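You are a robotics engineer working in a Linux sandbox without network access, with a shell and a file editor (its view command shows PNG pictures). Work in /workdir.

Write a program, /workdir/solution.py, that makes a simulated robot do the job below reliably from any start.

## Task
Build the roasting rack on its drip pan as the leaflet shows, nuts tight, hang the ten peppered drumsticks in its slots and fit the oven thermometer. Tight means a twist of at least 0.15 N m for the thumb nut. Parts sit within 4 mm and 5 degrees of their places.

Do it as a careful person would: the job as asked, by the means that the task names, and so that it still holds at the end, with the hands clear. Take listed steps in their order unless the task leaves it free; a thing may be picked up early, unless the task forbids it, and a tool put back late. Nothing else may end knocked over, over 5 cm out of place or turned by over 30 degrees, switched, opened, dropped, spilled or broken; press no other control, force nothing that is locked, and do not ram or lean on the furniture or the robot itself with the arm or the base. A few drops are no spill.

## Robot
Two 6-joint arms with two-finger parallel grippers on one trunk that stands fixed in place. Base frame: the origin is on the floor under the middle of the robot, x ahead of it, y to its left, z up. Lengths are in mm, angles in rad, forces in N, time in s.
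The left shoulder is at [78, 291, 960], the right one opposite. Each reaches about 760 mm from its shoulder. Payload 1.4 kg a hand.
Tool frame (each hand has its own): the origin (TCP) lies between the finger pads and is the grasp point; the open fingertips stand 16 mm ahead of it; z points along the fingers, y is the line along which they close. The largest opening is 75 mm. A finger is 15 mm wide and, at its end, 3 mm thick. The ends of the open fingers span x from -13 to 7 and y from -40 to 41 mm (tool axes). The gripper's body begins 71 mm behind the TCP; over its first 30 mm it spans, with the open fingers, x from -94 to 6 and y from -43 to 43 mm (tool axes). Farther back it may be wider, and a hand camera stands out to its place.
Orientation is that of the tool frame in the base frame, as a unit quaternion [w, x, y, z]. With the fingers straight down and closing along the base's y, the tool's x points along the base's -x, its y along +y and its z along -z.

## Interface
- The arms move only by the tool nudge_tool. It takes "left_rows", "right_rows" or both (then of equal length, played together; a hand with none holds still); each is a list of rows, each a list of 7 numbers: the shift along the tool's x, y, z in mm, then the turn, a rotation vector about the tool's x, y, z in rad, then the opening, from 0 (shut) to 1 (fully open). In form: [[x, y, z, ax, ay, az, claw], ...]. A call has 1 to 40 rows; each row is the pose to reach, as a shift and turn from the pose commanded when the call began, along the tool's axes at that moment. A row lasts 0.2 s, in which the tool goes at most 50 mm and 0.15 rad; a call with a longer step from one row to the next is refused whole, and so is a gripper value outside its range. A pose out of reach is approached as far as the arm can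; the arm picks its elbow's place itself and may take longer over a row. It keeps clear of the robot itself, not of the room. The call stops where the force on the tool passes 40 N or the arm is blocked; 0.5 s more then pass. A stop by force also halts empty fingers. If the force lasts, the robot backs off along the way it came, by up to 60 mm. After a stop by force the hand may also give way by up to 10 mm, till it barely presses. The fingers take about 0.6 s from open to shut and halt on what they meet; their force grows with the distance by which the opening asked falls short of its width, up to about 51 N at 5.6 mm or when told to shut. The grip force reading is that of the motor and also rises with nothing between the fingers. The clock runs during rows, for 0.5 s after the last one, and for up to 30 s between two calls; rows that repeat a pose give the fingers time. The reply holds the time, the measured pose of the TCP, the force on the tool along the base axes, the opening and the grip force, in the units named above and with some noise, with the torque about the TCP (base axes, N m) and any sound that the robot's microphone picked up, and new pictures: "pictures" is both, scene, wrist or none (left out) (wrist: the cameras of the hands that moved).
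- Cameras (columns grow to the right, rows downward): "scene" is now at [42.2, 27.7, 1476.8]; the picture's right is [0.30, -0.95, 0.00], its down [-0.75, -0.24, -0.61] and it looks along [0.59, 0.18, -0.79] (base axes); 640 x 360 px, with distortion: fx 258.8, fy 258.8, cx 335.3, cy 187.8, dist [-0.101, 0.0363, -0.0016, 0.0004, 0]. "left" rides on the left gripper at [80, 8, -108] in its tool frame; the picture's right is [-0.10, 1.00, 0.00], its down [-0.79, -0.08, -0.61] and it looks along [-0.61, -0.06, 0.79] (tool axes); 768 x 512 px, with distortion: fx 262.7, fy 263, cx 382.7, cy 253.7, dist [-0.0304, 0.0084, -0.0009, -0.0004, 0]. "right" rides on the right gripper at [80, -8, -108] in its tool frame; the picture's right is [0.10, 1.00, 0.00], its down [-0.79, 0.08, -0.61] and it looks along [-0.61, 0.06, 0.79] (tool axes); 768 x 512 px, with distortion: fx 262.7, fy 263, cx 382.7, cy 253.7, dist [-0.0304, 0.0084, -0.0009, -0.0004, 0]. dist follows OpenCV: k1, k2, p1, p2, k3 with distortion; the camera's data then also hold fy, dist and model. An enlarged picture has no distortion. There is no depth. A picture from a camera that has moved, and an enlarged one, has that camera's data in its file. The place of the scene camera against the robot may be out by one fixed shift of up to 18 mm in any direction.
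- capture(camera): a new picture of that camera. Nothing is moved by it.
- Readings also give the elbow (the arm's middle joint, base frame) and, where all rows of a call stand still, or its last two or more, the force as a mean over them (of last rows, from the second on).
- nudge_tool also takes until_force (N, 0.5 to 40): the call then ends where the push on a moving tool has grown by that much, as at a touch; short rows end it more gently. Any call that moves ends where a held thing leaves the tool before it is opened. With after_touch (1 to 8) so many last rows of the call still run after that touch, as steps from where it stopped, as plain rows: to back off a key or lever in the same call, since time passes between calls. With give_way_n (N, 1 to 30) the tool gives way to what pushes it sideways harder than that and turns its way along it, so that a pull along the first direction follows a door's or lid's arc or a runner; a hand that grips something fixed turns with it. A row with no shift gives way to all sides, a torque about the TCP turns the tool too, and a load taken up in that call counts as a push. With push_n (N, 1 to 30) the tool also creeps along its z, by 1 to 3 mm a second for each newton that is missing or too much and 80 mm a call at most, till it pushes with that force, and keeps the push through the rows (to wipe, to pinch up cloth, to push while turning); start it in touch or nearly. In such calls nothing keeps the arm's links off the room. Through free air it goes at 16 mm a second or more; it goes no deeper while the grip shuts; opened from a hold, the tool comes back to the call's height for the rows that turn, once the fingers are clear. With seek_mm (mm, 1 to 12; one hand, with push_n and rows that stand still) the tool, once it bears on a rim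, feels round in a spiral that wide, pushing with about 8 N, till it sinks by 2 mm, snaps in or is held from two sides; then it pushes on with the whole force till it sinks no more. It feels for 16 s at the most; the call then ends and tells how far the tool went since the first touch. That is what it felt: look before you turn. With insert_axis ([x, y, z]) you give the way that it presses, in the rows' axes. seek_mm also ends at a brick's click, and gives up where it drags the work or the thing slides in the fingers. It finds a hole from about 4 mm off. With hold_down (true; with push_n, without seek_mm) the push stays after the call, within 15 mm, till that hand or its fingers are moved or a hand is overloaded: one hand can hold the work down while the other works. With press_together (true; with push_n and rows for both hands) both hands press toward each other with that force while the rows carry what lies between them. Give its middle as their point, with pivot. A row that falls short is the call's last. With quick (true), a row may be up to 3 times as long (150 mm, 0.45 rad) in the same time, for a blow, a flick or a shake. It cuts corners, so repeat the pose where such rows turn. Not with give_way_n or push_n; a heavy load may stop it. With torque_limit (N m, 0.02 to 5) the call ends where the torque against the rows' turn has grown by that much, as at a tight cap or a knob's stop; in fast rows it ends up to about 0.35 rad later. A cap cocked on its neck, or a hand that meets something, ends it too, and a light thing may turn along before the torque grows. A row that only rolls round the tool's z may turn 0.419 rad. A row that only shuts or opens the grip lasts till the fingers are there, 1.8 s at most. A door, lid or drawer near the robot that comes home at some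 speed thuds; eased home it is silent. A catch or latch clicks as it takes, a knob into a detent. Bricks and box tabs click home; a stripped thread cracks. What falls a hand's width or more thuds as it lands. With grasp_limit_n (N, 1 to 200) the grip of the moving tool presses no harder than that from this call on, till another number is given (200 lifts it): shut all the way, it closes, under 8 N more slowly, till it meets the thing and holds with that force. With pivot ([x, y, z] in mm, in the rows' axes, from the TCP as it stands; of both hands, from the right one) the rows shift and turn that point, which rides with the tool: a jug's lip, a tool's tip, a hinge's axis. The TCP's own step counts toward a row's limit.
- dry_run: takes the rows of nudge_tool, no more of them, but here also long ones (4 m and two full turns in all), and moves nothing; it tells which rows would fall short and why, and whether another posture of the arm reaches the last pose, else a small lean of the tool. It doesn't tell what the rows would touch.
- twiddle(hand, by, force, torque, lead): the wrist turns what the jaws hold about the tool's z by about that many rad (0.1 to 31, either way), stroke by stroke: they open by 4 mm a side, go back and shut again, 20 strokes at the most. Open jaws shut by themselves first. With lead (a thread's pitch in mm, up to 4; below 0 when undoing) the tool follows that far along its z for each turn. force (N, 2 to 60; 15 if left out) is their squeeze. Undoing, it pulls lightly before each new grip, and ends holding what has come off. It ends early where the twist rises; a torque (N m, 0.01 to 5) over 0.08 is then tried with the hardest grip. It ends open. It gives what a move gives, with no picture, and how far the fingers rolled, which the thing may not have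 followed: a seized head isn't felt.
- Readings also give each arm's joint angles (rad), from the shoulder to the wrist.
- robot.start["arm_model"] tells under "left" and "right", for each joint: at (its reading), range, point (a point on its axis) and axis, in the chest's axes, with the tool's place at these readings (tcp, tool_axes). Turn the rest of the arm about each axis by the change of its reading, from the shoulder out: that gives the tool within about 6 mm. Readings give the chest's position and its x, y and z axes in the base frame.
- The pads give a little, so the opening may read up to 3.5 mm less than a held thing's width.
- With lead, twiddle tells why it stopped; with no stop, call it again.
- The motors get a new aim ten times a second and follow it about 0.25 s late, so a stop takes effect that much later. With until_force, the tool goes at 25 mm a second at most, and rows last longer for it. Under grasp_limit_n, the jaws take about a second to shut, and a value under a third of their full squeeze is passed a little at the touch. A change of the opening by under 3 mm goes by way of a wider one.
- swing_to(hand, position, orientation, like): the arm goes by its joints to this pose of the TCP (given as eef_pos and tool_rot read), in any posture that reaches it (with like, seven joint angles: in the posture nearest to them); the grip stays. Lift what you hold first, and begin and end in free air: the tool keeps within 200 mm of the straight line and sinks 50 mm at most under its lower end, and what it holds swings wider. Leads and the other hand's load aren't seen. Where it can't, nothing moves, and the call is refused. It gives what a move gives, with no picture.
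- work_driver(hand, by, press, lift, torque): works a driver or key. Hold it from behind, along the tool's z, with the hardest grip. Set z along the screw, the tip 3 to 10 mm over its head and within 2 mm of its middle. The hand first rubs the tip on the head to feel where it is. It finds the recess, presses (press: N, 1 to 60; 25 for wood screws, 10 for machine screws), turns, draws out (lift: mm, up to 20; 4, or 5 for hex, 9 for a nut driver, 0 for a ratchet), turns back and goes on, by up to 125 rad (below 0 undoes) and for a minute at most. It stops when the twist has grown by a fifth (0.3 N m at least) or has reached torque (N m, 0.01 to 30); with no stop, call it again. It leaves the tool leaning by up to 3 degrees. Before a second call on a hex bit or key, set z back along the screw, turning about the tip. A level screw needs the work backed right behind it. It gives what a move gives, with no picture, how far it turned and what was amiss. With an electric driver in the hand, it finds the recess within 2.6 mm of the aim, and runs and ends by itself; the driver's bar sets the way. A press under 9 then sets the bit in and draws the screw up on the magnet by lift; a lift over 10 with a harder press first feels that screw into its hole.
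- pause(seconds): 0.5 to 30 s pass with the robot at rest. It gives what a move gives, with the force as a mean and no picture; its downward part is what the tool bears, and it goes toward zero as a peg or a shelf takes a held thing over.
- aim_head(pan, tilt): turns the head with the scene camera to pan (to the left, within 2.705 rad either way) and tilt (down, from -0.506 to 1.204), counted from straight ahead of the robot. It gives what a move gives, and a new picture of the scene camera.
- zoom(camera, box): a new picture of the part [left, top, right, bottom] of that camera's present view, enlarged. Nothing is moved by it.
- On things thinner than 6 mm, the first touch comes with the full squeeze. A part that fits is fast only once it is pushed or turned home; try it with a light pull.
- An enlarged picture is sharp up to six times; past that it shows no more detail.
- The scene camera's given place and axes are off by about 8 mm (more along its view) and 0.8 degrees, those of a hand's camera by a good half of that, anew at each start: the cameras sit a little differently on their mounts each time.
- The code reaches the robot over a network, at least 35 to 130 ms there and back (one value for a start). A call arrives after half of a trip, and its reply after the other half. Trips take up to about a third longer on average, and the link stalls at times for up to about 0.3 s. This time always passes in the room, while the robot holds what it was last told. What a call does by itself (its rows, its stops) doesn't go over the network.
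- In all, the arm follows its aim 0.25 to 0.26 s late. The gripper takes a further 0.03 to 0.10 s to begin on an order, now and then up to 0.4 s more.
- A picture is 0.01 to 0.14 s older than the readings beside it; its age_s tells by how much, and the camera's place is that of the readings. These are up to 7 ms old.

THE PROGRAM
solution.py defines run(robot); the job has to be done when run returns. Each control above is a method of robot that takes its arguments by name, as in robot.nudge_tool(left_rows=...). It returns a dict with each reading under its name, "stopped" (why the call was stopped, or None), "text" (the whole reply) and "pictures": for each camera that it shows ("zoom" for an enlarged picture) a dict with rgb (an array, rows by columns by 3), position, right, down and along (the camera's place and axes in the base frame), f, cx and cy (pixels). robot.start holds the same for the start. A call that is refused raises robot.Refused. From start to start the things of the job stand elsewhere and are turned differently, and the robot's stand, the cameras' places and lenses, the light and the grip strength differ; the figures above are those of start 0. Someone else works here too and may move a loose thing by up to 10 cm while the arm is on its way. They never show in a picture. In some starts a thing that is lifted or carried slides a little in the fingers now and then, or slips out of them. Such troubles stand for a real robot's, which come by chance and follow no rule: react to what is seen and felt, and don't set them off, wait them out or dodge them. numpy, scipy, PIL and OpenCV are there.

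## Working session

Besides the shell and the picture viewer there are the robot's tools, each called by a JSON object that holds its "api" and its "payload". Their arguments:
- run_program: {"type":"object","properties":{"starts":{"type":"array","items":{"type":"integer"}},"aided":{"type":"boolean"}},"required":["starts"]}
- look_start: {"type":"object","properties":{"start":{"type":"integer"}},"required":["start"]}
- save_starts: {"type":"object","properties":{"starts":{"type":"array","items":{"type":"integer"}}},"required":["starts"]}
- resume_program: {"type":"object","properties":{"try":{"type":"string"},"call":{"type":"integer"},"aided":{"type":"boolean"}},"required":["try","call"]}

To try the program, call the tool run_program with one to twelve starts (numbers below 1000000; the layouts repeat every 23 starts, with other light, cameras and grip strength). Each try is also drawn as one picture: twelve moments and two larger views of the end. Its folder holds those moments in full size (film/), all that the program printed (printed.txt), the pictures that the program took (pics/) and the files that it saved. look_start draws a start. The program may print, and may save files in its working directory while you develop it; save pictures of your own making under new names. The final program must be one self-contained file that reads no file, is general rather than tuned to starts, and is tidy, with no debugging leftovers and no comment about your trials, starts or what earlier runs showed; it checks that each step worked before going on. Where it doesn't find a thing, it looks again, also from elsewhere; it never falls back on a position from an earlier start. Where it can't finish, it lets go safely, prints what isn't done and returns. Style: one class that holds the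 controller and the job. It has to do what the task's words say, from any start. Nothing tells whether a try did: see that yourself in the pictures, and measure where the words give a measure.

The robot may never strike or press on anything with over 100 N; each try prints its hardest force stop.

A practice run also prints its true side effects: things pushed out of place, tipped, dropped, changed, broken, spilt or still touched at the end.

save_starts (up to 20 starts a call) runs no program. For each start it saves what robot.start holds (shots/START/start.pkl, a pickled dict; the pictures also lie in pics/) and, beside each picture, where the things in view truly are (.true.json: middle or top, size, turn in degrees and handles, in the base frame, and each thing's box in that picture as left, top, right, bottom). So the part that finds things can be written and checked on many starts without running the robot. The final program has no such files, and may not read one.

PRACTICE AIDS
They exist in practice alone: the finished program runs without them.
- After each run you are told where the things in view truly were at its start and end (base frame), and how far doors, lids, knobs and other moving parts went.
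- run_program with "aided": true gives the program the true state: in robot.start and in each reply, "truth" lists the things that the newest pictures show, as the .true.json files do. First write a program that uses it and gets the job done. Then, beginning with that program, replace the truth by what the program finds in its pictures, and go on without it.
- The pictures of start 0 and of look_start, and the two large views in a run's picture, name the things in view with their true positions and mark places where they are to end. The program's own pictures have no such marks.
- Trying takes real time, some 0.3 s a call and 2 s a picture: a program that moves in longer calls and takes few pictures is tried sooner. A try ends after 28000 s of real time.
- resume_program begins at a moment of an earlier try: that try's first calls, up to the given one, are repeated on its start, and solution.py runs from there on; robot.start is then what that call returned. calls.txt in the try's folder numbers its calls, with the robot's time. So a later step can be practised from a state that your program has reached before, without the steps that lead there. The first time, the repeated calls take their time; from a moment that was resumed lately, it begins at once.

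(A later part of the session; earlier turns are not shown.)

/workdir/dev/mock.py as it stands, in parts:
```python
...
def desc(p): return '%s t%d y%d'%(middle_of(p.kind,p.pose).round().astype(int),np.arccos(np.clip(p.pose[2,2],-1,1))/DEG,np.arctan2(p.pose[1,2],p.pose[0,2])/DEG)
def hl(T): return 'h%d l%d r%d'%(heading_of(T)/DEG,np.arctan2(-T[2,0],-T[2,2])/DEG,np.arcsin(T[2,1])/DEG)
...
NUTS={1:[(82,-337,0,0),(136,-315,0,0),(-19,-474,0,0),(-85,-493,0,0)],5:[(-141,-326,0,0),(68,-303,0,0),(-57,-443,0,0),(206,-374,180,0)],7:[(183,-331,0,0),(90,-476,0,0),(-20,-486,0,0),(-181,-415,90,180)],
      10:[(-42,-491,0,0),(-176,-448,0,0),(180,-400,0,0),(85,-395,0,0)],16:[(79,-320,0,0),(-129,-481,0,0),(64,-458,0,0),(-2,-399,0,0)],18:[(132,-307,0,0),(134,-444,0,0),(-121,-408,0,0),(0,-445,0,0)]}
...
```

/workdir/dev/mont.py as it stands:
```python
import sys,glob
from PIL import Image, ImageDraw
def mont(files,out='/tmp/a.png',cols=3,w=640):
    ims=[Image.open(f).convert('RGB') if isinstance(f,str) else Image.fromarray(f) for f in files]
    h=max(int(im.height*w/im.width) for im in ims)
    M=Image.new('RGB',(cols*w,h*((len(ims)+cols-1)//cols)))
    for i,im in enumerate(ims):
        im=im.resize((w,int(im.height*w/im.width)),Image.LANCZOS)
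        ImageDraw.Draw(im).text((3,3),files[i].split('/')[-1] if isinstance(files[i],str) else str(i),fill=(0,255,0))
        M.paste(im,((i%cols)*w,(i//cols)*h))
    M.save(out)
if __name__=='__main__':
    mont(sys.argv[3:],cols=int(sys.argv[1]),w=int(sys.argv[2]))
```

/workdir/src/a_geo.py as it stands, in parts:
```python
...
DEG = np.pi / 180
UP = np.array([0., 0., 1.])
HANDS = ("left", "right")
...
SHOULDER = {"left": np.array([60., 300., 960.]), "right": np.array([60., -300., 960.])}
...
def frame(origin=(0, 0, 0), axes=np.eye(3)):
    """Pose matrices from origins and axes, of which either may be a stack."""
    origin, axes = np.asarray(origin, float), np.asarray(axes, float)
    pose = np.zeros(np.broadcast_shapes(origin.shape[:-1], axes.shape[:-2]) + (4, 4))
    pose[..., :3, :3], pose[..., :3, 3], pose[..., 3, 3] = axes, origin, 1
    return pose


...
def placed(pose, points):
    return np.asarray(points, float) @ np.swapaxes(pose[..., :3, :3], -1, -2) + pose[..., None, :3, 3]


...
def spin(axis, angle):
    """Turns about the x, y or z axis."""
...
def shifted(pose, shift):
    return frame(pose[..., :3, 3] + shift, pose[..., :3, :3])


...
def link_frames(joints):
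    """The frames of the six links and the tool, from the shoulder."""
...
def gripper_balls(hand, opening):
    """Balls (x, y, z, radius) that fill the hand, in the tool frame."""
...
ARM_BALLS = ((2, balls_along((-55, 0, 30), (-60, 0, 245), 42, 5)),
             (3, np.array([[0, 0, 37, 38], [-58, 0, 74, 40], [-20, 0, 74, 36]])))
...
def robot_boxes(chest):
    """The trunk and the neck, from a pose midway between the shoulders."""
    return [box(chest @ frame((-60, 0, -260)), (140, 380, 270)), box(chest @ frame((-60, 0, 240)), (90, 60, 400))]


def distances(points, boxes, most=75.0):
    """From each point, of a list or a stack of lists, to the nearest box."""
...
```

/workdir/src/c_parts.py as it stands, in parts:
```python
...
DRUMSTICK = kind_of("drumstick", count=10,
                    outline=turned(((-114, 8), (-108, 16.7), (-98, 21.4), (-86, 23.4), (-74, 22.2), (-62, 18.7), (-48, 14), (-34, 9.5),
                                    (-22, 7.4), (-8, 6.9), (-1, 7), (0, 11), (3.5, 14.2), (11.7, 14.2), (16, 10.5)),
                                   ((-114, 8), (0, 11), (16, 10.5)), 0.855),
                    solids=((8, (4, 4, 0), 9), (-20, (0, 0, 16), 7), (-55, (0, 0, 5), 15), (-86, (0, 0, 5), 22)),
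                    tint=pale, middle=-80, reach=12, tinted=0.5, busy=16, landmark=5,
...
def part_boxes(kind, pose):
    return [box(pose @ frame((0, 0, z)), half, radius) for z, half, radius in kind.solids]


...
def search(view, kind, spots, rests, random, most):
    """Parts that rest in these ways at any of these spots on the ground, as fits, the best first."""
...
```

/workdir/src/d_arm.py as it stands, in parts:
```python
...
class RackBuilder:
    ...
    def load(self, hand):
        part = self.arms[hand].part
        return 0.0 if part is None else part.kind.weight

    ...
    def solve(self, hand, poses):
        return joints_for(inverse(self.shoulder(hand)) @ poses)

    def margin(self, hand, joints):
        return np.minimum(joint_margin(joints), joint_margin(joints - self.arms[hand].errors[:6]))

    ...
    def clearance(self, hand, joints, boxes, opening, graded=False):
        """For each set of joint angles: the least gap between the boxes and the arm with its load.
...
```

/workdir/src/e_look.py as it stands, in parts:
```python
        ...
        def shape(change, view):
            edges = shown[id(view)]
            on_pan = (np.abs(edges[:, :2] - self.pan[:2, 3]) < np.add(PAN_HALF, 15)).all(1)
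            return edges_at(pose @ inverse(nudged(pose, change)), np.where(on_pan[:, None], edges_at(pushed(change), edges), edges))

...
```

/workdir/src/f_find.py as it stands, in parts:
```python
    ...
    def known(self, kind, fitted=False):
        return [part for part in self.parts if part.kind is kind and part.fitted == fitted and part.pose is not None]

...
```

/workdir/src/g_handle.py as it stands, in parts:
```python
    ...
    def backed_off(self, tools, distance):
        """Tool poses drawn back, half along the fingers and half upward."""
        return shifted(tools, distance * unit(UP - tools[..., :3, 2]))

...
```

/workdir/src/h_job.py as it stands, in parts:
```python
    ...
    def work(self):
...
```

```bash
cd /workdir/dev; export OMP_NUM_THREADS=1; cat > t37.py <<'E'
from mock import *
def why(b,kind,pose,skip,rise=32,hands=HANDS,top=8):
    holds=kind.holds
    alike=pose@frame(axes=spin(2,np.arange(kind.alike)*2*np.pi/kind.alike))
    tools=(alike[None]@holds.tools[:,None]); W=np.broadcast_to(holds.widths[:,None],tools.shape[:2])
    ok=(tools[...,2,2]<-0.1)&(np.abs(tools[...,2,1])<0.75)&np.isfinite(holds.costs)[:,None]
    T=tools[ok]; W=W[ok]
    for h in hands:
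        ways=np.stack([T,shifted(T,rise*UP),b.backed_off(T,50)],1); q=b.solve(h,ways); m=b.margin(h,q)
        good=np.flatnonzero(m[:,0]>0.0); print(h,len(T),'reachable',(m>0.07).sum(0),(m.min(1)>0.07).sum())
        if not len(good): continue
        groups={**b.obstacles,**{p.kind.name+str(i):part_boxes(p.kind,p.pose) for i,p in enumerate(b.parts) if p.pose is not None and not any(p is o for o in skip)}}
        qq=np.nan_to_num(q[good])
        c={n:np.min([np.where(m[good,k]>-0.5,b.clearance(h,qq[:,k],g,W[0]+16,True),9) for k in range(3)],0) for n,g in groups.items() if g}
        names=list(c); C=np.array([c[n] for n in names]); sc=np.minimum(C.min(0),3)+np.minimum(m[good].min(1)-0.07,0)*20
        for k in np.argsort(-sc)[:top]: print('  ',hl(T[good[k]]),(q[good[k],0]/DEG).round(),m[good[k]],[(names[j],round(C[j,k],1)) for j in np.argsort(C[:,k])[:3]])
class M(Mock):
    def next_move(s,kind,goal):
        try: return RackBuilder.next_move(s,kind,goal)
        except Trouble:
            for p in s.known(kind): print('PART',desc(p)); why(s,kind,p.pose,(p,),top=4)
            if kind is not DRUMSTICK: print('GOAL',goal[:3,3]); why(s,kind,goal,(),kind.depth+kind.hover,top=3)
            sys.exit()
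if __name__=='__main__':
    n=int(sys.argv[1]); b=M(n,NUTS.get(n,())); b.quiet=True; b.work()
E
python t37.py 0; python t37.py 1; tail -n +150 /tmp/m1.txt | grep -v "pick\|RECOVER"; grep -v "pick \|RECOVER" /tmp/m2.txt
```

```text
PART [  58 -445  750] t0 y0
left 1224 reachable [ 2  7 24] 2
   h-54 l80 r0 [-55.  94.  35. -29.  -1.  -0.] [0.16 0.28 0.66] [('ground', np.float64(-21.3)), ('holders', np.float64(-3.9)), ('drumstick8', np.float64(1.8))]
   h-54 l80 r0 [-55.  95.  32. -27.  -1.  -0.] [0.11 0.24 0.64] [('ground', np.float64(-21.4)), ('holders', np.float64(-4.1)), ('drumstick8', np.float64(1.7))]
   h-54 l80 r0 [-55.  97.  28. -25.  -1.  -0.] [0.04 0.2  0.61] [('ground', np.float64(-21.6)), ('holders', np.float64(-4.0)), ('drumstick8', np.float64(1.5))]
right 1224 reachable [496 493 484] 451
   h-84 l-30 r0 [-17.  67.  63.  64. -27.  63.] [0.42 0.35 0.27] [('ground', np.float64(0.3)), ('leaflet', np.float64(8.6)), ('robot', np.float64(8.6))]
   h95 l29 r0 [  -9.   54.   76.   58.  -29. -107.] [0.2  0.2  0.17] [('ground', np.float64(0.1)), ('leaflet', np.float64(8.6)), ('robot', np.float64(8.6))]
   h80 l29 r0 [ -9.  49.  86.  45. -30. -90.] [0.49 0.49 0.46] [('ground', np.float64(0.0)), ('leaflet', np.float64(8.6)), ('robot', np.float64(8.6))]
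   h-84 l-19 r0 [-15.  60.  71.  57. -19.  68.] [0.55 0.47 0.4 ] [('ground', np.float64(-0.0)), ('leaflet', np.float64(8.6)), ('robot', np.float64(8.6))]
PART [-189 -324  745] t180 y12
left 1224 reachable [309 291 272] 270
   h177 l0 r0 [-73.  69.  47.  64.  -0. 110.] [0.15 0.15 0.15] [('ground', np.float64(2.5)), ('robot', np.float64(4.1)), ('leaflet', np.float64(8.6))]
   h-167 l0 r0 [-74.  75.  36.  69.  -0.  94.] [0.18 0.1  0.03] [('ground', np.float64(2.5)), ('robot', np.float64(3.4)), ('leaflet', np.float64(8.6))]
   h177 l0 r0 [-73.  70.  47.  64.  -0. 110.] [0.15 0.15 0.15] [('ground', np.float64(0.6)), ('robot', np.float64(4.2)), ('leaflet', np.float64(8.6))]
   h-167 l0 r0 [-74.  75.  37.  69.  -0.  94.] [0.18 0.11 0.04] [('ground', np.float64(0.6)), ('robot', np.float64(3.4)), ('leaflet', np.float64(8.6))]
right 1224 reachable [631 628 591] 571
   h12 l0 r0 [ 26.  21. 137.  21.   0.  14.] [0.66 0.69 0.71] [('ground', np.float64(2.5)), ('robot', np.float64(3.9)), ('drumstick6', np.float64(6.8))]
   h-2 l0 r0 [ 24.  21. 138.  21.   0.  27.] [0.64 0.67 0.7 ] [('ground', np.float64(2.5)), ('robot', np.float64(2.7)), ('leaflet', np.float64(8.6))]
   h-17 l0 r0 [ 22.  20. 140.  20.   0.  40.] [0.61 0.64 0.67] [('ground', np.float64(2.0)), ('robot', np.float64(3.4)), ('leaflet', np.float64(8.6))]
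   h-2 l-9 r0 [ 21.  29. 129.  32.  -4.  24.] [0.81 0.83 0.78] [('ground', np.float64(2.0)), ('leaflet', np.float64(8.6)), ('robot', np.float64(8.6))]
GOAL [-143.    45.   913.3]
left 1224 reachable [541 524 459] 437
   h-45 l50 r0 [-17. -35. 151.  18.  21.  19.] [0.42 0.5  0.56] [('plate0', np.float64(7.0)), ('robot', np.float64(8.1)), ('leaflet', np.float64(8.6))]
   h-105 l9 r0 [-30.  -0. 114.  64.  10.  74.] [0.42 0.33 0.22] [('ground', np.float64(8.6)), ('leaflet', np.float64(8.6)), ('robot', np.float64(8.6))]
   h105 l-59 r0 [ 13.  -2. 150.  29.  60. -94.] [0.43 0.43 0.5 ] [('plate0', np.float64(4.1)), ('ground', np.float64(8.6)), ('robot', np.float64(8.6))]
right 1224 reachable [210 196 180] 172
   h45 l29 r0 [65. 42. 60. 49. 10. 18.] [0.6  0.5  0.47] [('plate0', np.float64(5.8)), ('robot', np.float64(7.6)), ('leaflet', np.float64(8.6))]
   h29 l29 r0 [67. 45. 54. 56. 17. 33.] [0.49 0.37 0.32] [('robot', np.float64(5.6)), ('plate0', np.float64(5.8)), ('leaflet', np.float64(8.6))]
   h75 l29 r0 [ 62.  41.  62.  48.  -6. -11.] [0.63 0.53 0.51] [('plate0', np.float64(5.8)), ('ground', np.float64(8.6)), ('robot', np.float64(8.6))]
PART [ 134 -232  768] t93 y90
left 174 reachable [21 19 23] 19
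   h-88 l33 r29 [-40.  70.  53.  14.   8.  54.] [0.47 0.45 0.63] [('ground', np.float64(-4.3)), ('plate0', np.float64(-3.8)), ('drumstick8', np.float64(-3.2))]
   h-88 l23 r29 [-42.  80.  31.  32.  -2.  53.] [0.09 0.03 0.32] [('ground', np.float64(-4.2)), ('plate0', np.float64(-3.6)), ('drumstick8', np.float64(-2.5))]
   h-89 l43 r14 [-35.  79.  33.  30.  26.  51.] [0.11 0.07 0.31] [('plate0', np.float64(-6.7)), ('drumstick8', np.float64(-6.7)), ('drumstick10', np.float64(-3.5))]
   h-87 l14 r44 [-47.  78.  41.  18. -22.  54.] [0.26 0.26 0.47] [('ground', np.float64(-6.8)), ('drumstick10', np.float64(-6.1)), ('plate0', np.float64(0.2))]
right 174 reachable [45 43 42] 42
   h-89 l-16 r14 [ 11.  57.  76.  30. -14. 100.] [0.31 0.31 0.32] [('ground', np.float64(-0.2)), ('plate0', np.float64(4.0)), ('leaflet', np.float64(6.0))]
   h90 l16 r-14 [ 21.  57.  69.  34. -11. -70.] [0.75 0.71 0.76] [('ground', np.float64(-0.4)), ('plate0', np.float64(2.8)), ('drumstick10', np.float64(4.9))]
   h90 l46 r-14 [ 10.  56.  79.  21. -44. -77.] [0.71 0.71 0.66] [('ground', np.float64(-0.5)), ('leaflet', np.float64(6.3)), ('robot', np.float64(8.6))]
   h90 l26 r-14 [ 17.  55.  74.  28. -22. -73.] [0.79 0.79 0.77] [('ground', np.float64(-0.6)), ('plate0', np.float64(8.1)), ('leaflet', np.float64(8.3))]
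PART [134 232 768] t93 y-90
left 174 reachable [54 54 51] 51
   h89 l-16 r-14 [ -4.  56.  78.  31.  16. -93.] [0.43 0.43 0.45] [('ground', np.float64(-0.2)), ('plate0', np.float64(4.0)), ('leaflet', np.float64(5.6))]
   h-90 l16 r14 [-14.  53.  76.  32.  13.  77.] [0.72 0.72 0.7 ] [('ground', np.float64(-0.4)), ('plate0', np.float64(2.8)), ('drumstick9', np.float64(4.9))]
   h-90 l46 r14 [-3. 56. 79. 28. 46. 86.] [0.55 0.55 0.49] [('ground', np.float64(-0.5)), ('leaflet', np.float64(5.6)), ('robot', np.float64(8.6))]
   h-90 l26 r14 [-10.  52.  79.  29.  24.  80.] [0.66 0.66 0.64] [('ground', np.float64(-0.6)), ('leaflet', np.float64(7.6)), ('plate0', np.float64(8.1))]
right 174 reachable [12 12 17] 12
   h88 l43 r-29 [ 42.  80.  37.  13. -14. -52.] [0.19 0.19 0.47] [('plate0', np.float64(-8.3)), ('drumstick9', np.float64(-7.7)), ('drumstick7', np.float64(-4.9))]
   h88 l63 r-29 [ 37.  77.  55. -14. -34. -49.] [0.51 0.54 0.74] [('plate0', np.float64(-10.0)), ('drumstick7', np.float64(-9.5)), ('drumstick9', np.float64(-8.0))]
   h87 l34 r-44 [ 47.  78.  47.   1.   5. -57.] [0.37 0.38 0.63] [('plate0', np.float64(-10.3)), ('ground', np.float64(-7.1)), ('drumstick13', np.float64(-7.0))]
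   h88 l53 r-29 [ 39.  76.  50.  -2. -24. -51.] [0.42 0.43 0.65] [('plate0', np.float64(-10.3)), ('drumstick9', np.float64(-9.7)), ('drumstick7', np.float64(-6.1))]
   [1489s]    strokes right lean 10 from 137 span 186 207s
Stopped, since no drumstick is within reach. Not done: 2 drumstick, 1 thermometer.
   sim 1801s calls 710 pics 162 cpu 45s {'leg': 5, 'plate': 1, 'nut': 6, 'drumstick': 10}
10 (490, -20)
   [577s]    strokes left lean 50 from 4 span 59 351s
   [932s]    strokes right lean 50 from 61 span 66 323s
   [1172s]    strokes left lean 10 from 49 span 186 208s
Stopped, since no nut is within reach. Not done: 1 nut, 10 drumstick, 1 thermometer.
   sim 1177s calls 460 pics 87 cpu 15s {'leg': 5, 'plate': 1, 'nut': 3}
11 (490, -20)
   [601s]    strokes left lean 50 from 4 span 59 342s
   [976s]    strokes right lean 50 from 61 span 66 323s
Stopped, since no nut is within reach. Not done: 2 nut, 10 drumstick, 1 thermometer.
   sim 981s calls 386 pics 76 cpu 33s {'leg': 5, 'plate': 1, 'nut': 4}
12 (490, -70)
   [589s]    strokes left lean 59 from -17 span 48 405s
   [946s]    strokes right lean 50 from 62 span 69 325s
Stopped, since no nut is within reach. Not done: 2 nut, 10 drumstick, 1 thermometer.
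   sim 951s calls 373 pics 66 cpu 24s {'leg': 4, 'plate': 1, 'nut': 2}
13 (490, 30)
   [581s]    strokes left lean 50 from 5 span 69 324s
Stopped, since no nut is within reach. Not done: 3 nut, 10 drumstick, 1 thermometer.
   sim 586s calls 227 pics 56 cpu 24s {'leg': 5, 'plate': 1, 'nut': 2}
14 (440, -20)
   [540s]    strokes left lean 50 from 5 span 84 289s
   [834s]    strokes right lean 40 from 69 span 90 262s
   [1075s]    strokes left lean 0 from 43 span 185 208s
   [1339s]    strokes right lean 0 from 137 span 186 207s
Stopped, since no drumstick is within reach. Not done: 2 drumstick, 1 thermometer.
   sim 1680s calls 648 pics 163 cpu 43s {'leg': 5, 'plate': 1, 'nut': 6, 'drumstick': 11}
15 (490, -70)
   [590s]    strokes left lean 59 from -17 span 48 405s
   [946s]    strokes right lean 50 from 62 span 69 325s
Stopped, since no nut is within reach. Not done: 2 nut, 10 drumstick, 1 thermometer.
   sim 951s calls 373 pics 66 cpu 14s {'leg': 4, 'plate': 1, 'nut': 2}
16 (490, -20)
   [576s]    strokes left lean 50 from 4 span 59 351s
   [931s]    strokes right lean 50 from 61 span 66 323s
   [1170s]    strokes left lean 10 from 49 span 186 208s
   [1405s]    strokes right lean 0 from 132 span 186 203s
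Stopped, since no drumstick is within reach. Not done: 2 drumstick, 1 thermometer.
   sim 1657s calls 652 pics 152 cpu 24s {'leg': 5, 'plate': 1, 'nut': 4, 'drumstick': 8}
17 (490, 30)
   [579s]    strokes left lean 50 from 5 span 69 324s
   [1016s]    strokes right lean 50 from 53 span 54 378s
   [1281s]    strokes left lean 0 from 54 span 186 202s
   [1520s]    strokes right lean 10 from 137 span 186 207s
Stopped, since no drumstick is within reach. Not done: 2 drumstick, 1 thermometer.
   sim 1803s calls 711 pics 163 cpu 35s {'leg': 5, 'plate': 1, 'nut': 7, 'drumstick': 9}
18 (390, 80)
   [491s]    strokes left lean 40 from 48 span 138 238s
   [775s]    strokes left lean 40 from 27 span 114 253s
Stopped, since no nut is within reach. Not done: 2 nut, 10 drumstick, 1 thermometer.
   sim 781s calls 294 pics 73 cpu 17s {'leg': 5, 'plate': 1, 'nut': 3}
```

```bash
cd /workdir/dev; export OMP_NUM_THREADS=1; grep -l body *.py; grep -n -B3 -A25 "body" x4.py | head -80
```

```text
x4.py
45-            s.slide(h,shifted(s.tool(h),(0,dy,dz)),step=10)
46-        s.set_jaws(h,50); a.part=None; part.pose=home
47-        s.slide(h,shifted(s.tool(h),(0,0,100)))
48:def body_test(s):
49-    h='right'; a=s.arms[h]; out=[]
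50-    for q0 in ([0.5,0.3,1.6,1.0,0,0],[-0.2,0.3,1.6,1.0,0,0],[1.0,0.3,1.6,1.0,0,0]):
51-        q0=np.array(q0); s.travel(h,q0); q0=joints_for(shifted(a.command,-SHOULDER[h])); n=0
52-        while n<220:
53-            r=s.random.uniform
54-            T=frame((r(150,300),r(-480,100),r(755,940)),pointing(r(-1.8,1.8),r(-0.6,0.8))@spin(0,r(-0.3,0.3)))
55-            q=joints_for(shifted(T,-SHOULDER[h]))
56-            if joint_margin(q)<0.08 or abs(q[0]-q0[0])>0.6: continue
57-            qs=q0+(q-q0)*(np.linspace(0,1,41)[1:,None]**0.5); rel=inverse(a.command)@shifted(link_frames(qs)[-1],SHOULDER[h]); n+=1
58-            try: t=s.robot.dry_run(right_rows=np.c_[rel[:,:3,3],turn_of(rel[:,:3,:3]),np.ones(40)].tolist())['text']
59-            except s.robot.Refused as e: t='REFUSED '+str(e)
60-            out.append((qs,t))
61:    pickle.dump(out,open('body.pkl','wb'))
62-def experiment(s):
63-    n=s.layout(); mode={4:'N0',2:'N1',9:'N1',0:'B',13:'D'}.get(n,'L')
64-    s.get_ready(); s.say('site',s.site[:3,3],n,mode); s.checkpoint('ready')
65-    if mode=='L':
66-        for c in CORNERS: s.fit_leg(c); s.survey(); s.say(s.true('leg'))
67-        s.checkpoint('legs'); s.fit_plate(); s.survey(); s.say(s.true('plate')); s.checkpoint('plate')
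68-        s.overview((NUT,THERMOMETER)); screw_test(s,frame((-143,-45,PLATE_TOP)),n%2)
69-    elif mode[0]=='N':
70-        leg=min(s.known(LEG),key=lambda p:p.pose[0,3]-p.pose[1,3]); h='right'
71-        s.travel(h,frame(leg.pose[:3,3]+205*UP,pointing(0,0))); s.close_look(h,leg); TOP[0]=16
72-        screw_test(s,frame(placed(leg.pose,[(0,0,150)])[0]),int(mode[1]))
73:    elif mode=='B': body_test(s)
74-    else: drum_test(s,(3,4.5,6,7.5))
```

```bash
cd /workdir/dev; export OMP_NUM_THREADS=1; cat > t38.py <<'E'
from load import *
import re,collections
out=pickle.load(open('/workdir/runs/011_start0/body.pkl','rb'))
c=collections.Counter(re.sub(r'[-\d.]+','#',t)[:200] for q,t in out)
for k,v in c.most_common(6): print(v,k)
for q,t in out:
    if 'short' in t and 'o row' not in t: print(t[:400]); break
E
python t38.py
```

```text
491 every row is in reach
10 right hand would fall short: row #, #, #, # (row #: the arm would meet the robot's body; short by # mm and # rad; no clear posture reaches the last pose from here; it does with the tool turned by [#, 
10 right hand would fall short: row #, #, #, #, #, #, #, #, # (row #: the arm would meet the robot's body; short by # mm and # rad; no clear posture reaches the last pose from here)
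9 right hand would fall short: row #, # (row #: the arm would meet the robot's body; short by # mm and # rad; no clear posture reaches the last pose from here; it does with the tool turned by [#, #, #] 
8 right hand would fall short: row #, #, #, #, #, # (row #: the arm would meet the robot's body; short by # mm and # rad; no clear posture reaches the last pose from here; it does with the tool turned b
8 right hand would fall short: row #, #, #, #, #, #, #, #, #, #, #, #, #, #, #, #, #, # (row #: the arm would meet the robot's body; short by # mm and # rad; no clear posture reaches the last pose from 
right hand would fall short: row 38, 39, 40 (row 38: the arm would meet the robot's body; short by 5.0 mm and 0.052 rad; no clear posture reaches the last pose from here; it does with the tool turned by [0.0, 0.227, 0.122] rad about the base axes)
```

```bash
cd /workdir/dev; export OMP_NUM_THREADS=1; cat > t38.py <<'E'
from load import *
import re,collections
out=pickle.load(open('/workdir/runs/011_start0/body.pkl','rb'))
Q=[];Y=[]
for qs,t in out:
    m=re.search(r'short: row (\d+)',t)
    if m and 'body' in t:
        k=int(m.group(1))-1; Q.append(qs[k]); Y.append(1)
        if k>1: Q.append(qs[k-2]); Y.append(0)
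    elif not m: Q.append(qs[-1]); Y.append(0)
Q=np.array(Q);Y=np.array(Y)
fr=frame(SHOULDER['right'])@np.array(link_frames(Q))
groups=[(fr[l],b) for l,b in ARM_BALLS+((6,gripper_balls('right',75)),)]
C=np.concatenate([placed(p,b[:,:3]) for p,b in groups],-2); R=np.concatenate([b[:,3] for _,b in groups])
d=distances(C,robot_boxes(frame((60,0,960))),200)-R
g=d.min(1); k=d.argmin(1); print('hit',np.percentile(g[Y==1],[0,5,25,50,75,95,100]),'free',np.percentile(g[Y==0],[0,1,5,25,50]))
for i in np.flatnonzero(Y==1)[::3]: print(k[i],C[i,k[i]].round(),R[k[i]],g[i].round(1),(Q[i]/DEG).round())
print('free')
for i in np.flatnonzero((Y==0)&(g<-15)): print(k[i],C[i,k[i]].round(),R[k[i]],g[i].round(1),(Q[i]/DEG).round())
E
python t38.py
```

```text
hit [-91.   -51.   -22.    -7.    10.    22.18  47.  ] free [-85.   -61.23 -36.05  -4.    23.  ]
60 [ 171. -189.  842.] 16.0 14.0 [ 11.   0. 163.   7. -25. 101.]
89 [138. -83. 933.] 17.0 -19.0 [ 39. -10. 149.  34.   8.  92.]
64 [ 164. -167.  881.] 16.0 8.0 [ 39.  -5. 145.  32.  -5. -34.]
60 [ 130. -229.  924.] 16.0 -26.0 [ 38. -35. 151.  52.   8.  85.]
89 [ 145. -265.  960.] 17.0 -13.0 [ 47.  -6. 143.  40.  12.  -9.]
66 [ 169. -193.  816.] 16.0 12.0 [ 38.  25. 138.  40.  13. -48.]
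89 [  41. -228.  967.] 17.0 -20.0 [ 58. -59. 151.  50.  20.  40.]
89 [142.  -5. 932.] 17.0 -16.0 [ 52.  38. 109.  39. -27.  58.]
89 [ 138. -242.  870.] 17.0 -19.0 [ 18.  -2. 155.  15.  22.  28.]
8 [ 158. -349.  862.] 1.7 15.3 [ -5.  21. 127.  68.   5.  15.]
64 [ 171. -343.  789.] 16.0 14.0 [ 13.  23. 161.  -1.  29. -70.]
89 [126. -52. 925.] 17.0 -30.0 [ 48.   1. 139.  39.  11.  94.]
64 [163. -42. 921.] 16.0 6.0 [ 55.  13. 118.  43. -15. -25.]
60 [ 172. -364.  865.] 16.0 15.0 [ -2.  -1. 154.  30.  41.  75.]
89 [135. -52. 920.] 17.0 -21.0 [ 46.   7. 136.  43.   9.  92.]
89 [ 125. -186.  953.] 17.0 -32.0 [ 16.   2. 149.  32. -23.  41.]
64 [ 175. -199.  830.] 16.0 19.0 [ 43.  14. 144.  29.  14. -35.]
89 [ 112. -255.  983.] 17.0 -5.0 [  2. -33. 144.  53.  16.  31.]
60 [ 142. -306.  935.] 16.0 -14.0 [  7. -29. 148.  58.   6.  54.]
64 [ 176. -424.  850.] 16.0 41.0 [-33.   6. 146.  26.   9. -79.]
65 [ 164. -396.  910.] 16.0 12.0 [-29. -11. 144.  46.   9. -94.]
89 [ 167. -379.  864.] 17.0 9.0 [-22.   6. 150.   2.   7.  -8.]
89 [ 122. -289.  909.] 17.0 -34.0 [ 14.  -1. 152.  27.   1.   2.]
89 [ 139. -251.  988.] 17.0 0.0 [-16. -16. 145.  53.  -1.  35.]
89 [ 133. -260.  868.] 17.0 -24.0 [ -3.  -7. 161.  12.  13.  29.]
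64 [ 143. -341.  906.] 16.0 -14.0 [ -3. -35. 157.  49.   2. -89.]
79 [ 168. -361.  906.] 17.0 10.0 [-33. -23. 159.  30. -12. -52.]
89 [ 112. -306.  899.] 17.0 -44.0 [ 10.  12. 153.  25.  15.   3.]
64 [ 174. -381.  873.] 16.0 18.0 [-33.  -3. 146.  36.   2. -59.]
89 [ 120. -195.  976.] 17.0 -11.0 [  0. -32. 154.  48.  -4.  55.]
60 [ 168. -265.  847.] 16.0 12.0 [  3.  -2. 155.  31.   3.  91.]
60 [ 160. -242.  883.] 16.0 4.0 [ 13. -13. 152.  44.   4. 101.]
64 [ 179. -369.  820.] 16.0 23.0 [-27.   5. 155.  14.   3. -61.]
89 [ 134. -119.  868.] 17.0 -22.0 [ 47.  10. 138.  33.  32.  64.]
89 [105.  87. 879.] 17.0 -51.0 [67. 40. 95. 57. 16. 93.]
89 [129.  -4. 868.] 17.0 -27.0 [ 65.  38. 101.  35.  15.  39.]
64 [ 178. -177.  984.] 16.0 24.0 [ 39. -33. 136.  60.  19.  17.]
89 [117.  31. 868.] 17.0 -40.0 [ 66.  38. 101.  35.  15.  54.]
64 [ 138. -261.  922.] 16.0 -17.0 [ 33. -20. 148.  56.  12. -44.]
89 [166. -43. 966.] 17.0 9.0 [ 38.  14. 130.  44. -14.  84.]
64 [175. -27. 849.] 16.0 19.0 [ 62.  36. 103.  53.   7. -16.]
89 [150. -18. 978.] 17.0 -4.0 [65. 43. 79. 70.  2. 21.]
64 [171. -78. 865.] 16.0 15.0 [ 56.  21. 121.  44.   6. -12.]
11 [165. -61. 837.] 1.7 22.3 [ 48.  35. 101.  67. -13.   2.]
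64 [167. -69. 883.] 16.0 11.0 [ 51.  11. 130.  30. -13. -21.]
48 [ 145. -165.  975.] 6.5 0.5 [ 48. -41. 137.  58.   8.   3.]
89 [  66. -152.  895.] 17.0 -91.0 [ 59.  -3. 146.  35.  26.  57.]
89 [161.  -7. 864.] 17.0 4.0 [ 63.  28. 113.  13.  20.  33.]
64 [ 172. -248.  837.] 16.0 15.0 [ 35.  14. 146.  32.  14. -52.]
64 [178. -13. 849.] 16.0 21.0 [ 58.  13. 138.  -2.  -3. -15.]
89 [135.   0. 967.] 17.0 -19.0 [69. 42. 78. 65.  7. 24.]
89 [ 100. -151.  898.] 17.0 -57.0 [ 56.  -2. 146.  13.   4.  29.]
89 [  81. -200.  892.] 17.0 -76.0 [ 38. -17. 157.  39.  30.  59.]
89 [ 150. -125.  868.] 17.0 -8.0 [ 45.   1. 143.  34.  42.  77.]
60 [ 164. -230.  918.] 16.0 7.0 [ 28. -22. 147.  46. -14.  44.]
89 [ 142. -122.  927.] 17.0 -16.0 [ 65.  13. 124.  29.  11.   9.]
89 [  50. -226.  970.] 17.0 -17.0 [ 38. -50. 151.  54.  15.  42.]
free
60 [ 127. -241.  948.] 16.0 -29.0 [ 12. -34. 148.  63.  -5.  90.]
89 [  94. -219.  946.] 17.0 -41.0 [ 46. -45. 154.  29.  12.  23.]
89 [139. -83. 938.] 17.0 -17.0 [ 38.  -9. 147.  35.   7.  89.]
89 [104. -36. 936.] 17.0 -50.0 [ 55.  19. 120.  53.   8.  75.]
89 [ 134. -191.  922.] 17.0 -22.0 [ 15.   7. 149.  26. -15.  39.]
89 [ 123. -271.  900.] 17.0 -33.0 [ -3. -34. 163.  19.  -1.  17.]
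60 [ 136. -228.  929.] 16.0 -20.0 [ 37. -33. 149.  52.   7.  82.]
89 [ 134. -350.  885.] 17.0 -22.0 [  1.   2. 155.  20.  -8. -24.]
89 [ 112. -242.  895.] 17.0 -44.0 [  7. -10. 160.  16.  -8.  24.]
89 [ 131. -340.  967.] 17.0 -19.0 [ -5. -17. 145.  40.  10.  -8.]
89 [  80. -107.  920.] 17.0 -67.0 [ 60.   4. 136.  28.   9.  47.]
89 [ 137. -316.  908.] 17.0 -19.0 [  7.   3. 149.  30. -13. -14.]
89 [ 121. -233.  953.] 17.0 -33.0 [ 56. -42. 151.  26.   3.  -1.]
89 [ 139. -129.  937.] 17.0 -17.0 [ 39. -23. 146.  46.  32.  84.]
89 [124. -38. 876.] 17.0 -32.0 [ 49.  19. 139.  17.   1.  81.]
89 [117.  13. 969.] 17.0 -18.0 [ 63.  15. 108.  38.  13.  59.]
64 [ 137. -131.  938.] 16.0 -18.0 [ 53. -19. 140.  44.   4. -10.]
89 [ 93. -69. 880.] 17.0 -63.0 [ 60.   9. 139.  10.  12.  53.]
89 [ 121. -261.  875.] 17.0 -35.0 [  7. -11. 162.   9.  -2.  17.]
89 [129. -53. 930.] 17.0 -28.0 [ 47.   2. 138.  40.  11.  90.]
89 [ 130. -220.  897.] 17.0 -26.0 [ 11. -31. 162.  19.  11.  40.]
89 [ 118. -143.  890.] 17.0 -39.0 [ 37. -16. 155.  31.  25.  76.]
89 [ 98. -55. 926.] 17.0 -58.0 [ 53.   7. 137.  22.  -1.  68.]
89 [  79. -155.  873.] 17.0 -78.0 [ 55. -13. 160.   1.  11.  41.]
89 [138. -52. 924.] 17.0 -19.0 [ 45.   8. 135.  43.   8.  89.]
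89 [ 136. -196.  872.] 17.0 -21.0 [  7.   2. 162.   3.  -6.  48.]
89 [ 130. -186.  954.] 17.0 -26.0 [ 16.   3. 147.  32. -22.  39.]
64 [ 139. -287.  957.] 16.0 -16.0 [ 10. -21. 141.  69. -11. -80.]
89 [ 133. -307.  910.] 17.0 -24.0 [ -8.   3. 149.  28. -16.  -1.]
89 [ 136. -267.  880.] 17.0 -20.0 [  2. -39. 166.  19.  30.  33.]
89 [ 129. -285.  908.] 17.0 -28.0 [ -6. -25. 159.  20.  -8.  10.]
8 [ 115. -325.  929.] 1.7 -25.7 [-24.  -7. 131.  81.  -5.  25.]
89 [ 130. -288.  913.] 17.0 -26.0 [ 14.  -1. 150.  27.   1.   2.]
89 [ 135. -303.  876.] 17.0 -21.0 [ -3.  15. 150.  18.  -2.   3.]
89 [ 119. -363.  951.] 17.0 -33.0 [-33. -31. 148.  33. -14. -12.]
89 [ 139. -262.  872.] 17.0 -17.0 [ -3.  -6. 159.  13.  13.  29.]
89 [ 100. -233.  950.] 17.0 -36.0 [ -6. -36. 158.  40.  -7.  34.]
89 [ 119. -305.  901.] 17.0 -37.0 [  9.  12. 151.  26.  15.   3.]
64 [ 140. -264.  953.] 16.0 -16.0 [-12. -35. 148.  63. -39. -81.]
89 [ 129. -207.  919.] 17.0 -27.0 [  3.  -4. 157.  21. -14.  41.]
89 [ 134. -250.  932.] 17.0 -22.0 [  0. -32. 154.  34.  15.  34.]
64 [ 132. -359.  942.] 16.0 -23.0 [  2. -23. 149.  62.  18. -83.]
89 [ 135. -117.  874.] 17.0 -22.0 [ 47.  11. 136.  33.  31.  62.]
64 [ 112. -171.  927.] 16.0 -43.0 [ 57.  -0. 134.  60.   0. -31.]
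89 [111.  44. 874.] 17.0 -46.0 [72. 37. 95. 39. 30. 51.]
89 [105.  83. 886.] 17.0 -52.0 [67. 39. 95. 57. 15. 91.]
89 [ 64. -77. 964.] 17.0 -23.0 [ 74. -10. 131.  26.  23.  44.]
89 [  87. -103.  908.] 17.0 -69.0 [ 53.   2. 144.  17.   2.  54.]
89 [131.  -5. 873.] 17.0 -25.0 [ 65.  38. 101.  36.  14.  38.]
89 [114. -59. 905.] 17.0 -43.0 [ 52.  31. 120.  42.  -4.  56.]
89 [126.  55. 907.] 17.0 -31.0 [65. 41. 89. 42.  4. 50.]
89 [  94. -219.  957.] 17.0 -29.0 [ 42. -24. 146.  43.  20.  30.]
89 [119.  28. 874.] 17.0 -38.0 [ 66.  37. 100.  35.  14.  52.]
89 [ 130. -206.  908.] 17.0 -26.0 [ 33.  22. 138.  33.  -9.  18.]
89 [ 135. -200.  945.] 17.0 -21.0 [ 30.  14. 136.  41. -15.  21.]
89 [115.  10. 890.] 17.0 -42.0 [ 68.  23. 112.  29.  27.  56.]
64 [ 95.  45. 925.] 16.0 -60.0 [80. 23. 99. 52. 12. -4.]
89 [107. -45. 937.] 17.0 -49.0 [ 58.  30. 110.  54.   1.  51.]
2 [  77.   -9. 1189.] 42.0 -54.0 [87. 28. 87. 58. 41. 58.]
89 [123. -81. 927.] 17.0 -34.0 [ 72.   8. 124.  19.  16.  13.]
89 [130. 108. 877.] 17.0 -27.0 [67. 53. 71. 64. 21. 74.]
64 [134.  42. 969.] 16.0 -16.0 [ 67.   8. 113.  29. -14. -17.]
89 [  85. -121.  894.] 17.0 -72.0 [ 64. -22. 153.  24.  41.  68.]
89 [105.  34. 872.] 17.0 -51.0 [ 68.  28. 112.  22.  20.  60.]
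89 [  47. -197.  939.] 17.0 -47.0 [ 66. -42. 150.  61.  43.  73.]
89 [ 139. -239.  912.] 17.0 -18.0 [ 38.   3. 145.  27.  -2.   3.]
89 [ 73. -93. 948.] 17.0 -39.0 [ 77.  -8. 132.  26.  31.  36.]
48 [129. -70. 954.] 6.5 -16.5 [ 62. -12. 125.  51.   0.   4.]
89 [135. -64. 960.] 17.0 -22.0 [ 62.  30. 101.  56.   4.  26.]
89 [ 43. -23. 961.] 17.0 -54.0 [ 80.   6. 115.  49.  36.  69.]
60 [ 135. -113.  965.] 16.0 -20.0 [ 60.   7. 116.  71.   8. 102.]
89 [110. -45. 890.] 17.0 -46.0 [ 55.   6. 139.  28.  20.  85.]
60 [ 129. -243.  965.] 16.0 -21.0 [ 62. -38. 144.  66.  33.  89.]
89 [  69. -149.  901.] 17.0 -85.0 [ 59.  -2. 144.  35.  25.  55.]
65 [ 130. -229.  957.] 16.0 -25.0 [ 32. -12. 138.  72.   2. -48.]
89 [132. -51. 873.] 17.0 -25.0 [ 67.  20. 123.  11.  18.  26.]
89 [132.  32. 871.] 17.0 -25.0 [ 66.  34. 101.  34.  27.  55.]
67 [ 134. -122.  923.] 16.0 -22.0 [ 54. -14. 140.  52.   8. -37.]
89 [126. -68. 891.] 17.0 -31.0 [ 54.  24. 122.  31.   7.  47.]
89 [  66.  -27. 1018.] 17.0 -40.0 [71. 18. 96. 71. 20. 58.]
89 [139.  -3. 971.] 17.0 -17.0 [69. 41. 79. 64.  7. 23.]
89 [127. -15. 954.] 17.0 -29.0 [ 51.  20. 124.  29. -18.  71.]
89 [ 103. -148.  901.] 17.0 -54.0 [ 56.  -2. 145.  14.   4.  28.]
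89 [131. -29. 875.] 17.0 -26.0 [ 64.  27. 112.  33.  28.  48.]
89 [  85. -196.  899.] 17.0 -72.0 [ 38. -16. 154.  40.  29.  57.]
89 [108. -84. 897.] 17.0 -49.0 [ 47.  12. 140.  27.   5.  68.]
89 [135.  33. 902.] 17.0 -21.0 [ 55.  27. 120.  23.  -4.  82.]
64 [138. 104. 964.] 16.0 -18.0 [75. 20. 95. 49. 15. 31.]
89 [ 130. -133.  967.] 17.0 -20.0 [ 48. -15. 134.  37.  23.  47.]
64 [111. -95. 923.] 16.0 -45.0 [ 70.   2. 127.  55.  14.  -2.]
89 [121. -18. 868.] 17.0 -35.0 [ 70.  14. 129.   0.  29.  39.]
89 [ 48. -72. 956.] 17.0 -31.0 [ 67.  -7. 134.  47.  21.  79.]
89 [ 44. -39. 985.] 17.0 -37.0 [ 72.  -7. 127.  38.  18.  69.]
89 [ 63. -35. 990.] 17.0 -41.0 [ 72.   5. 111.  60.  30.  71.]
```

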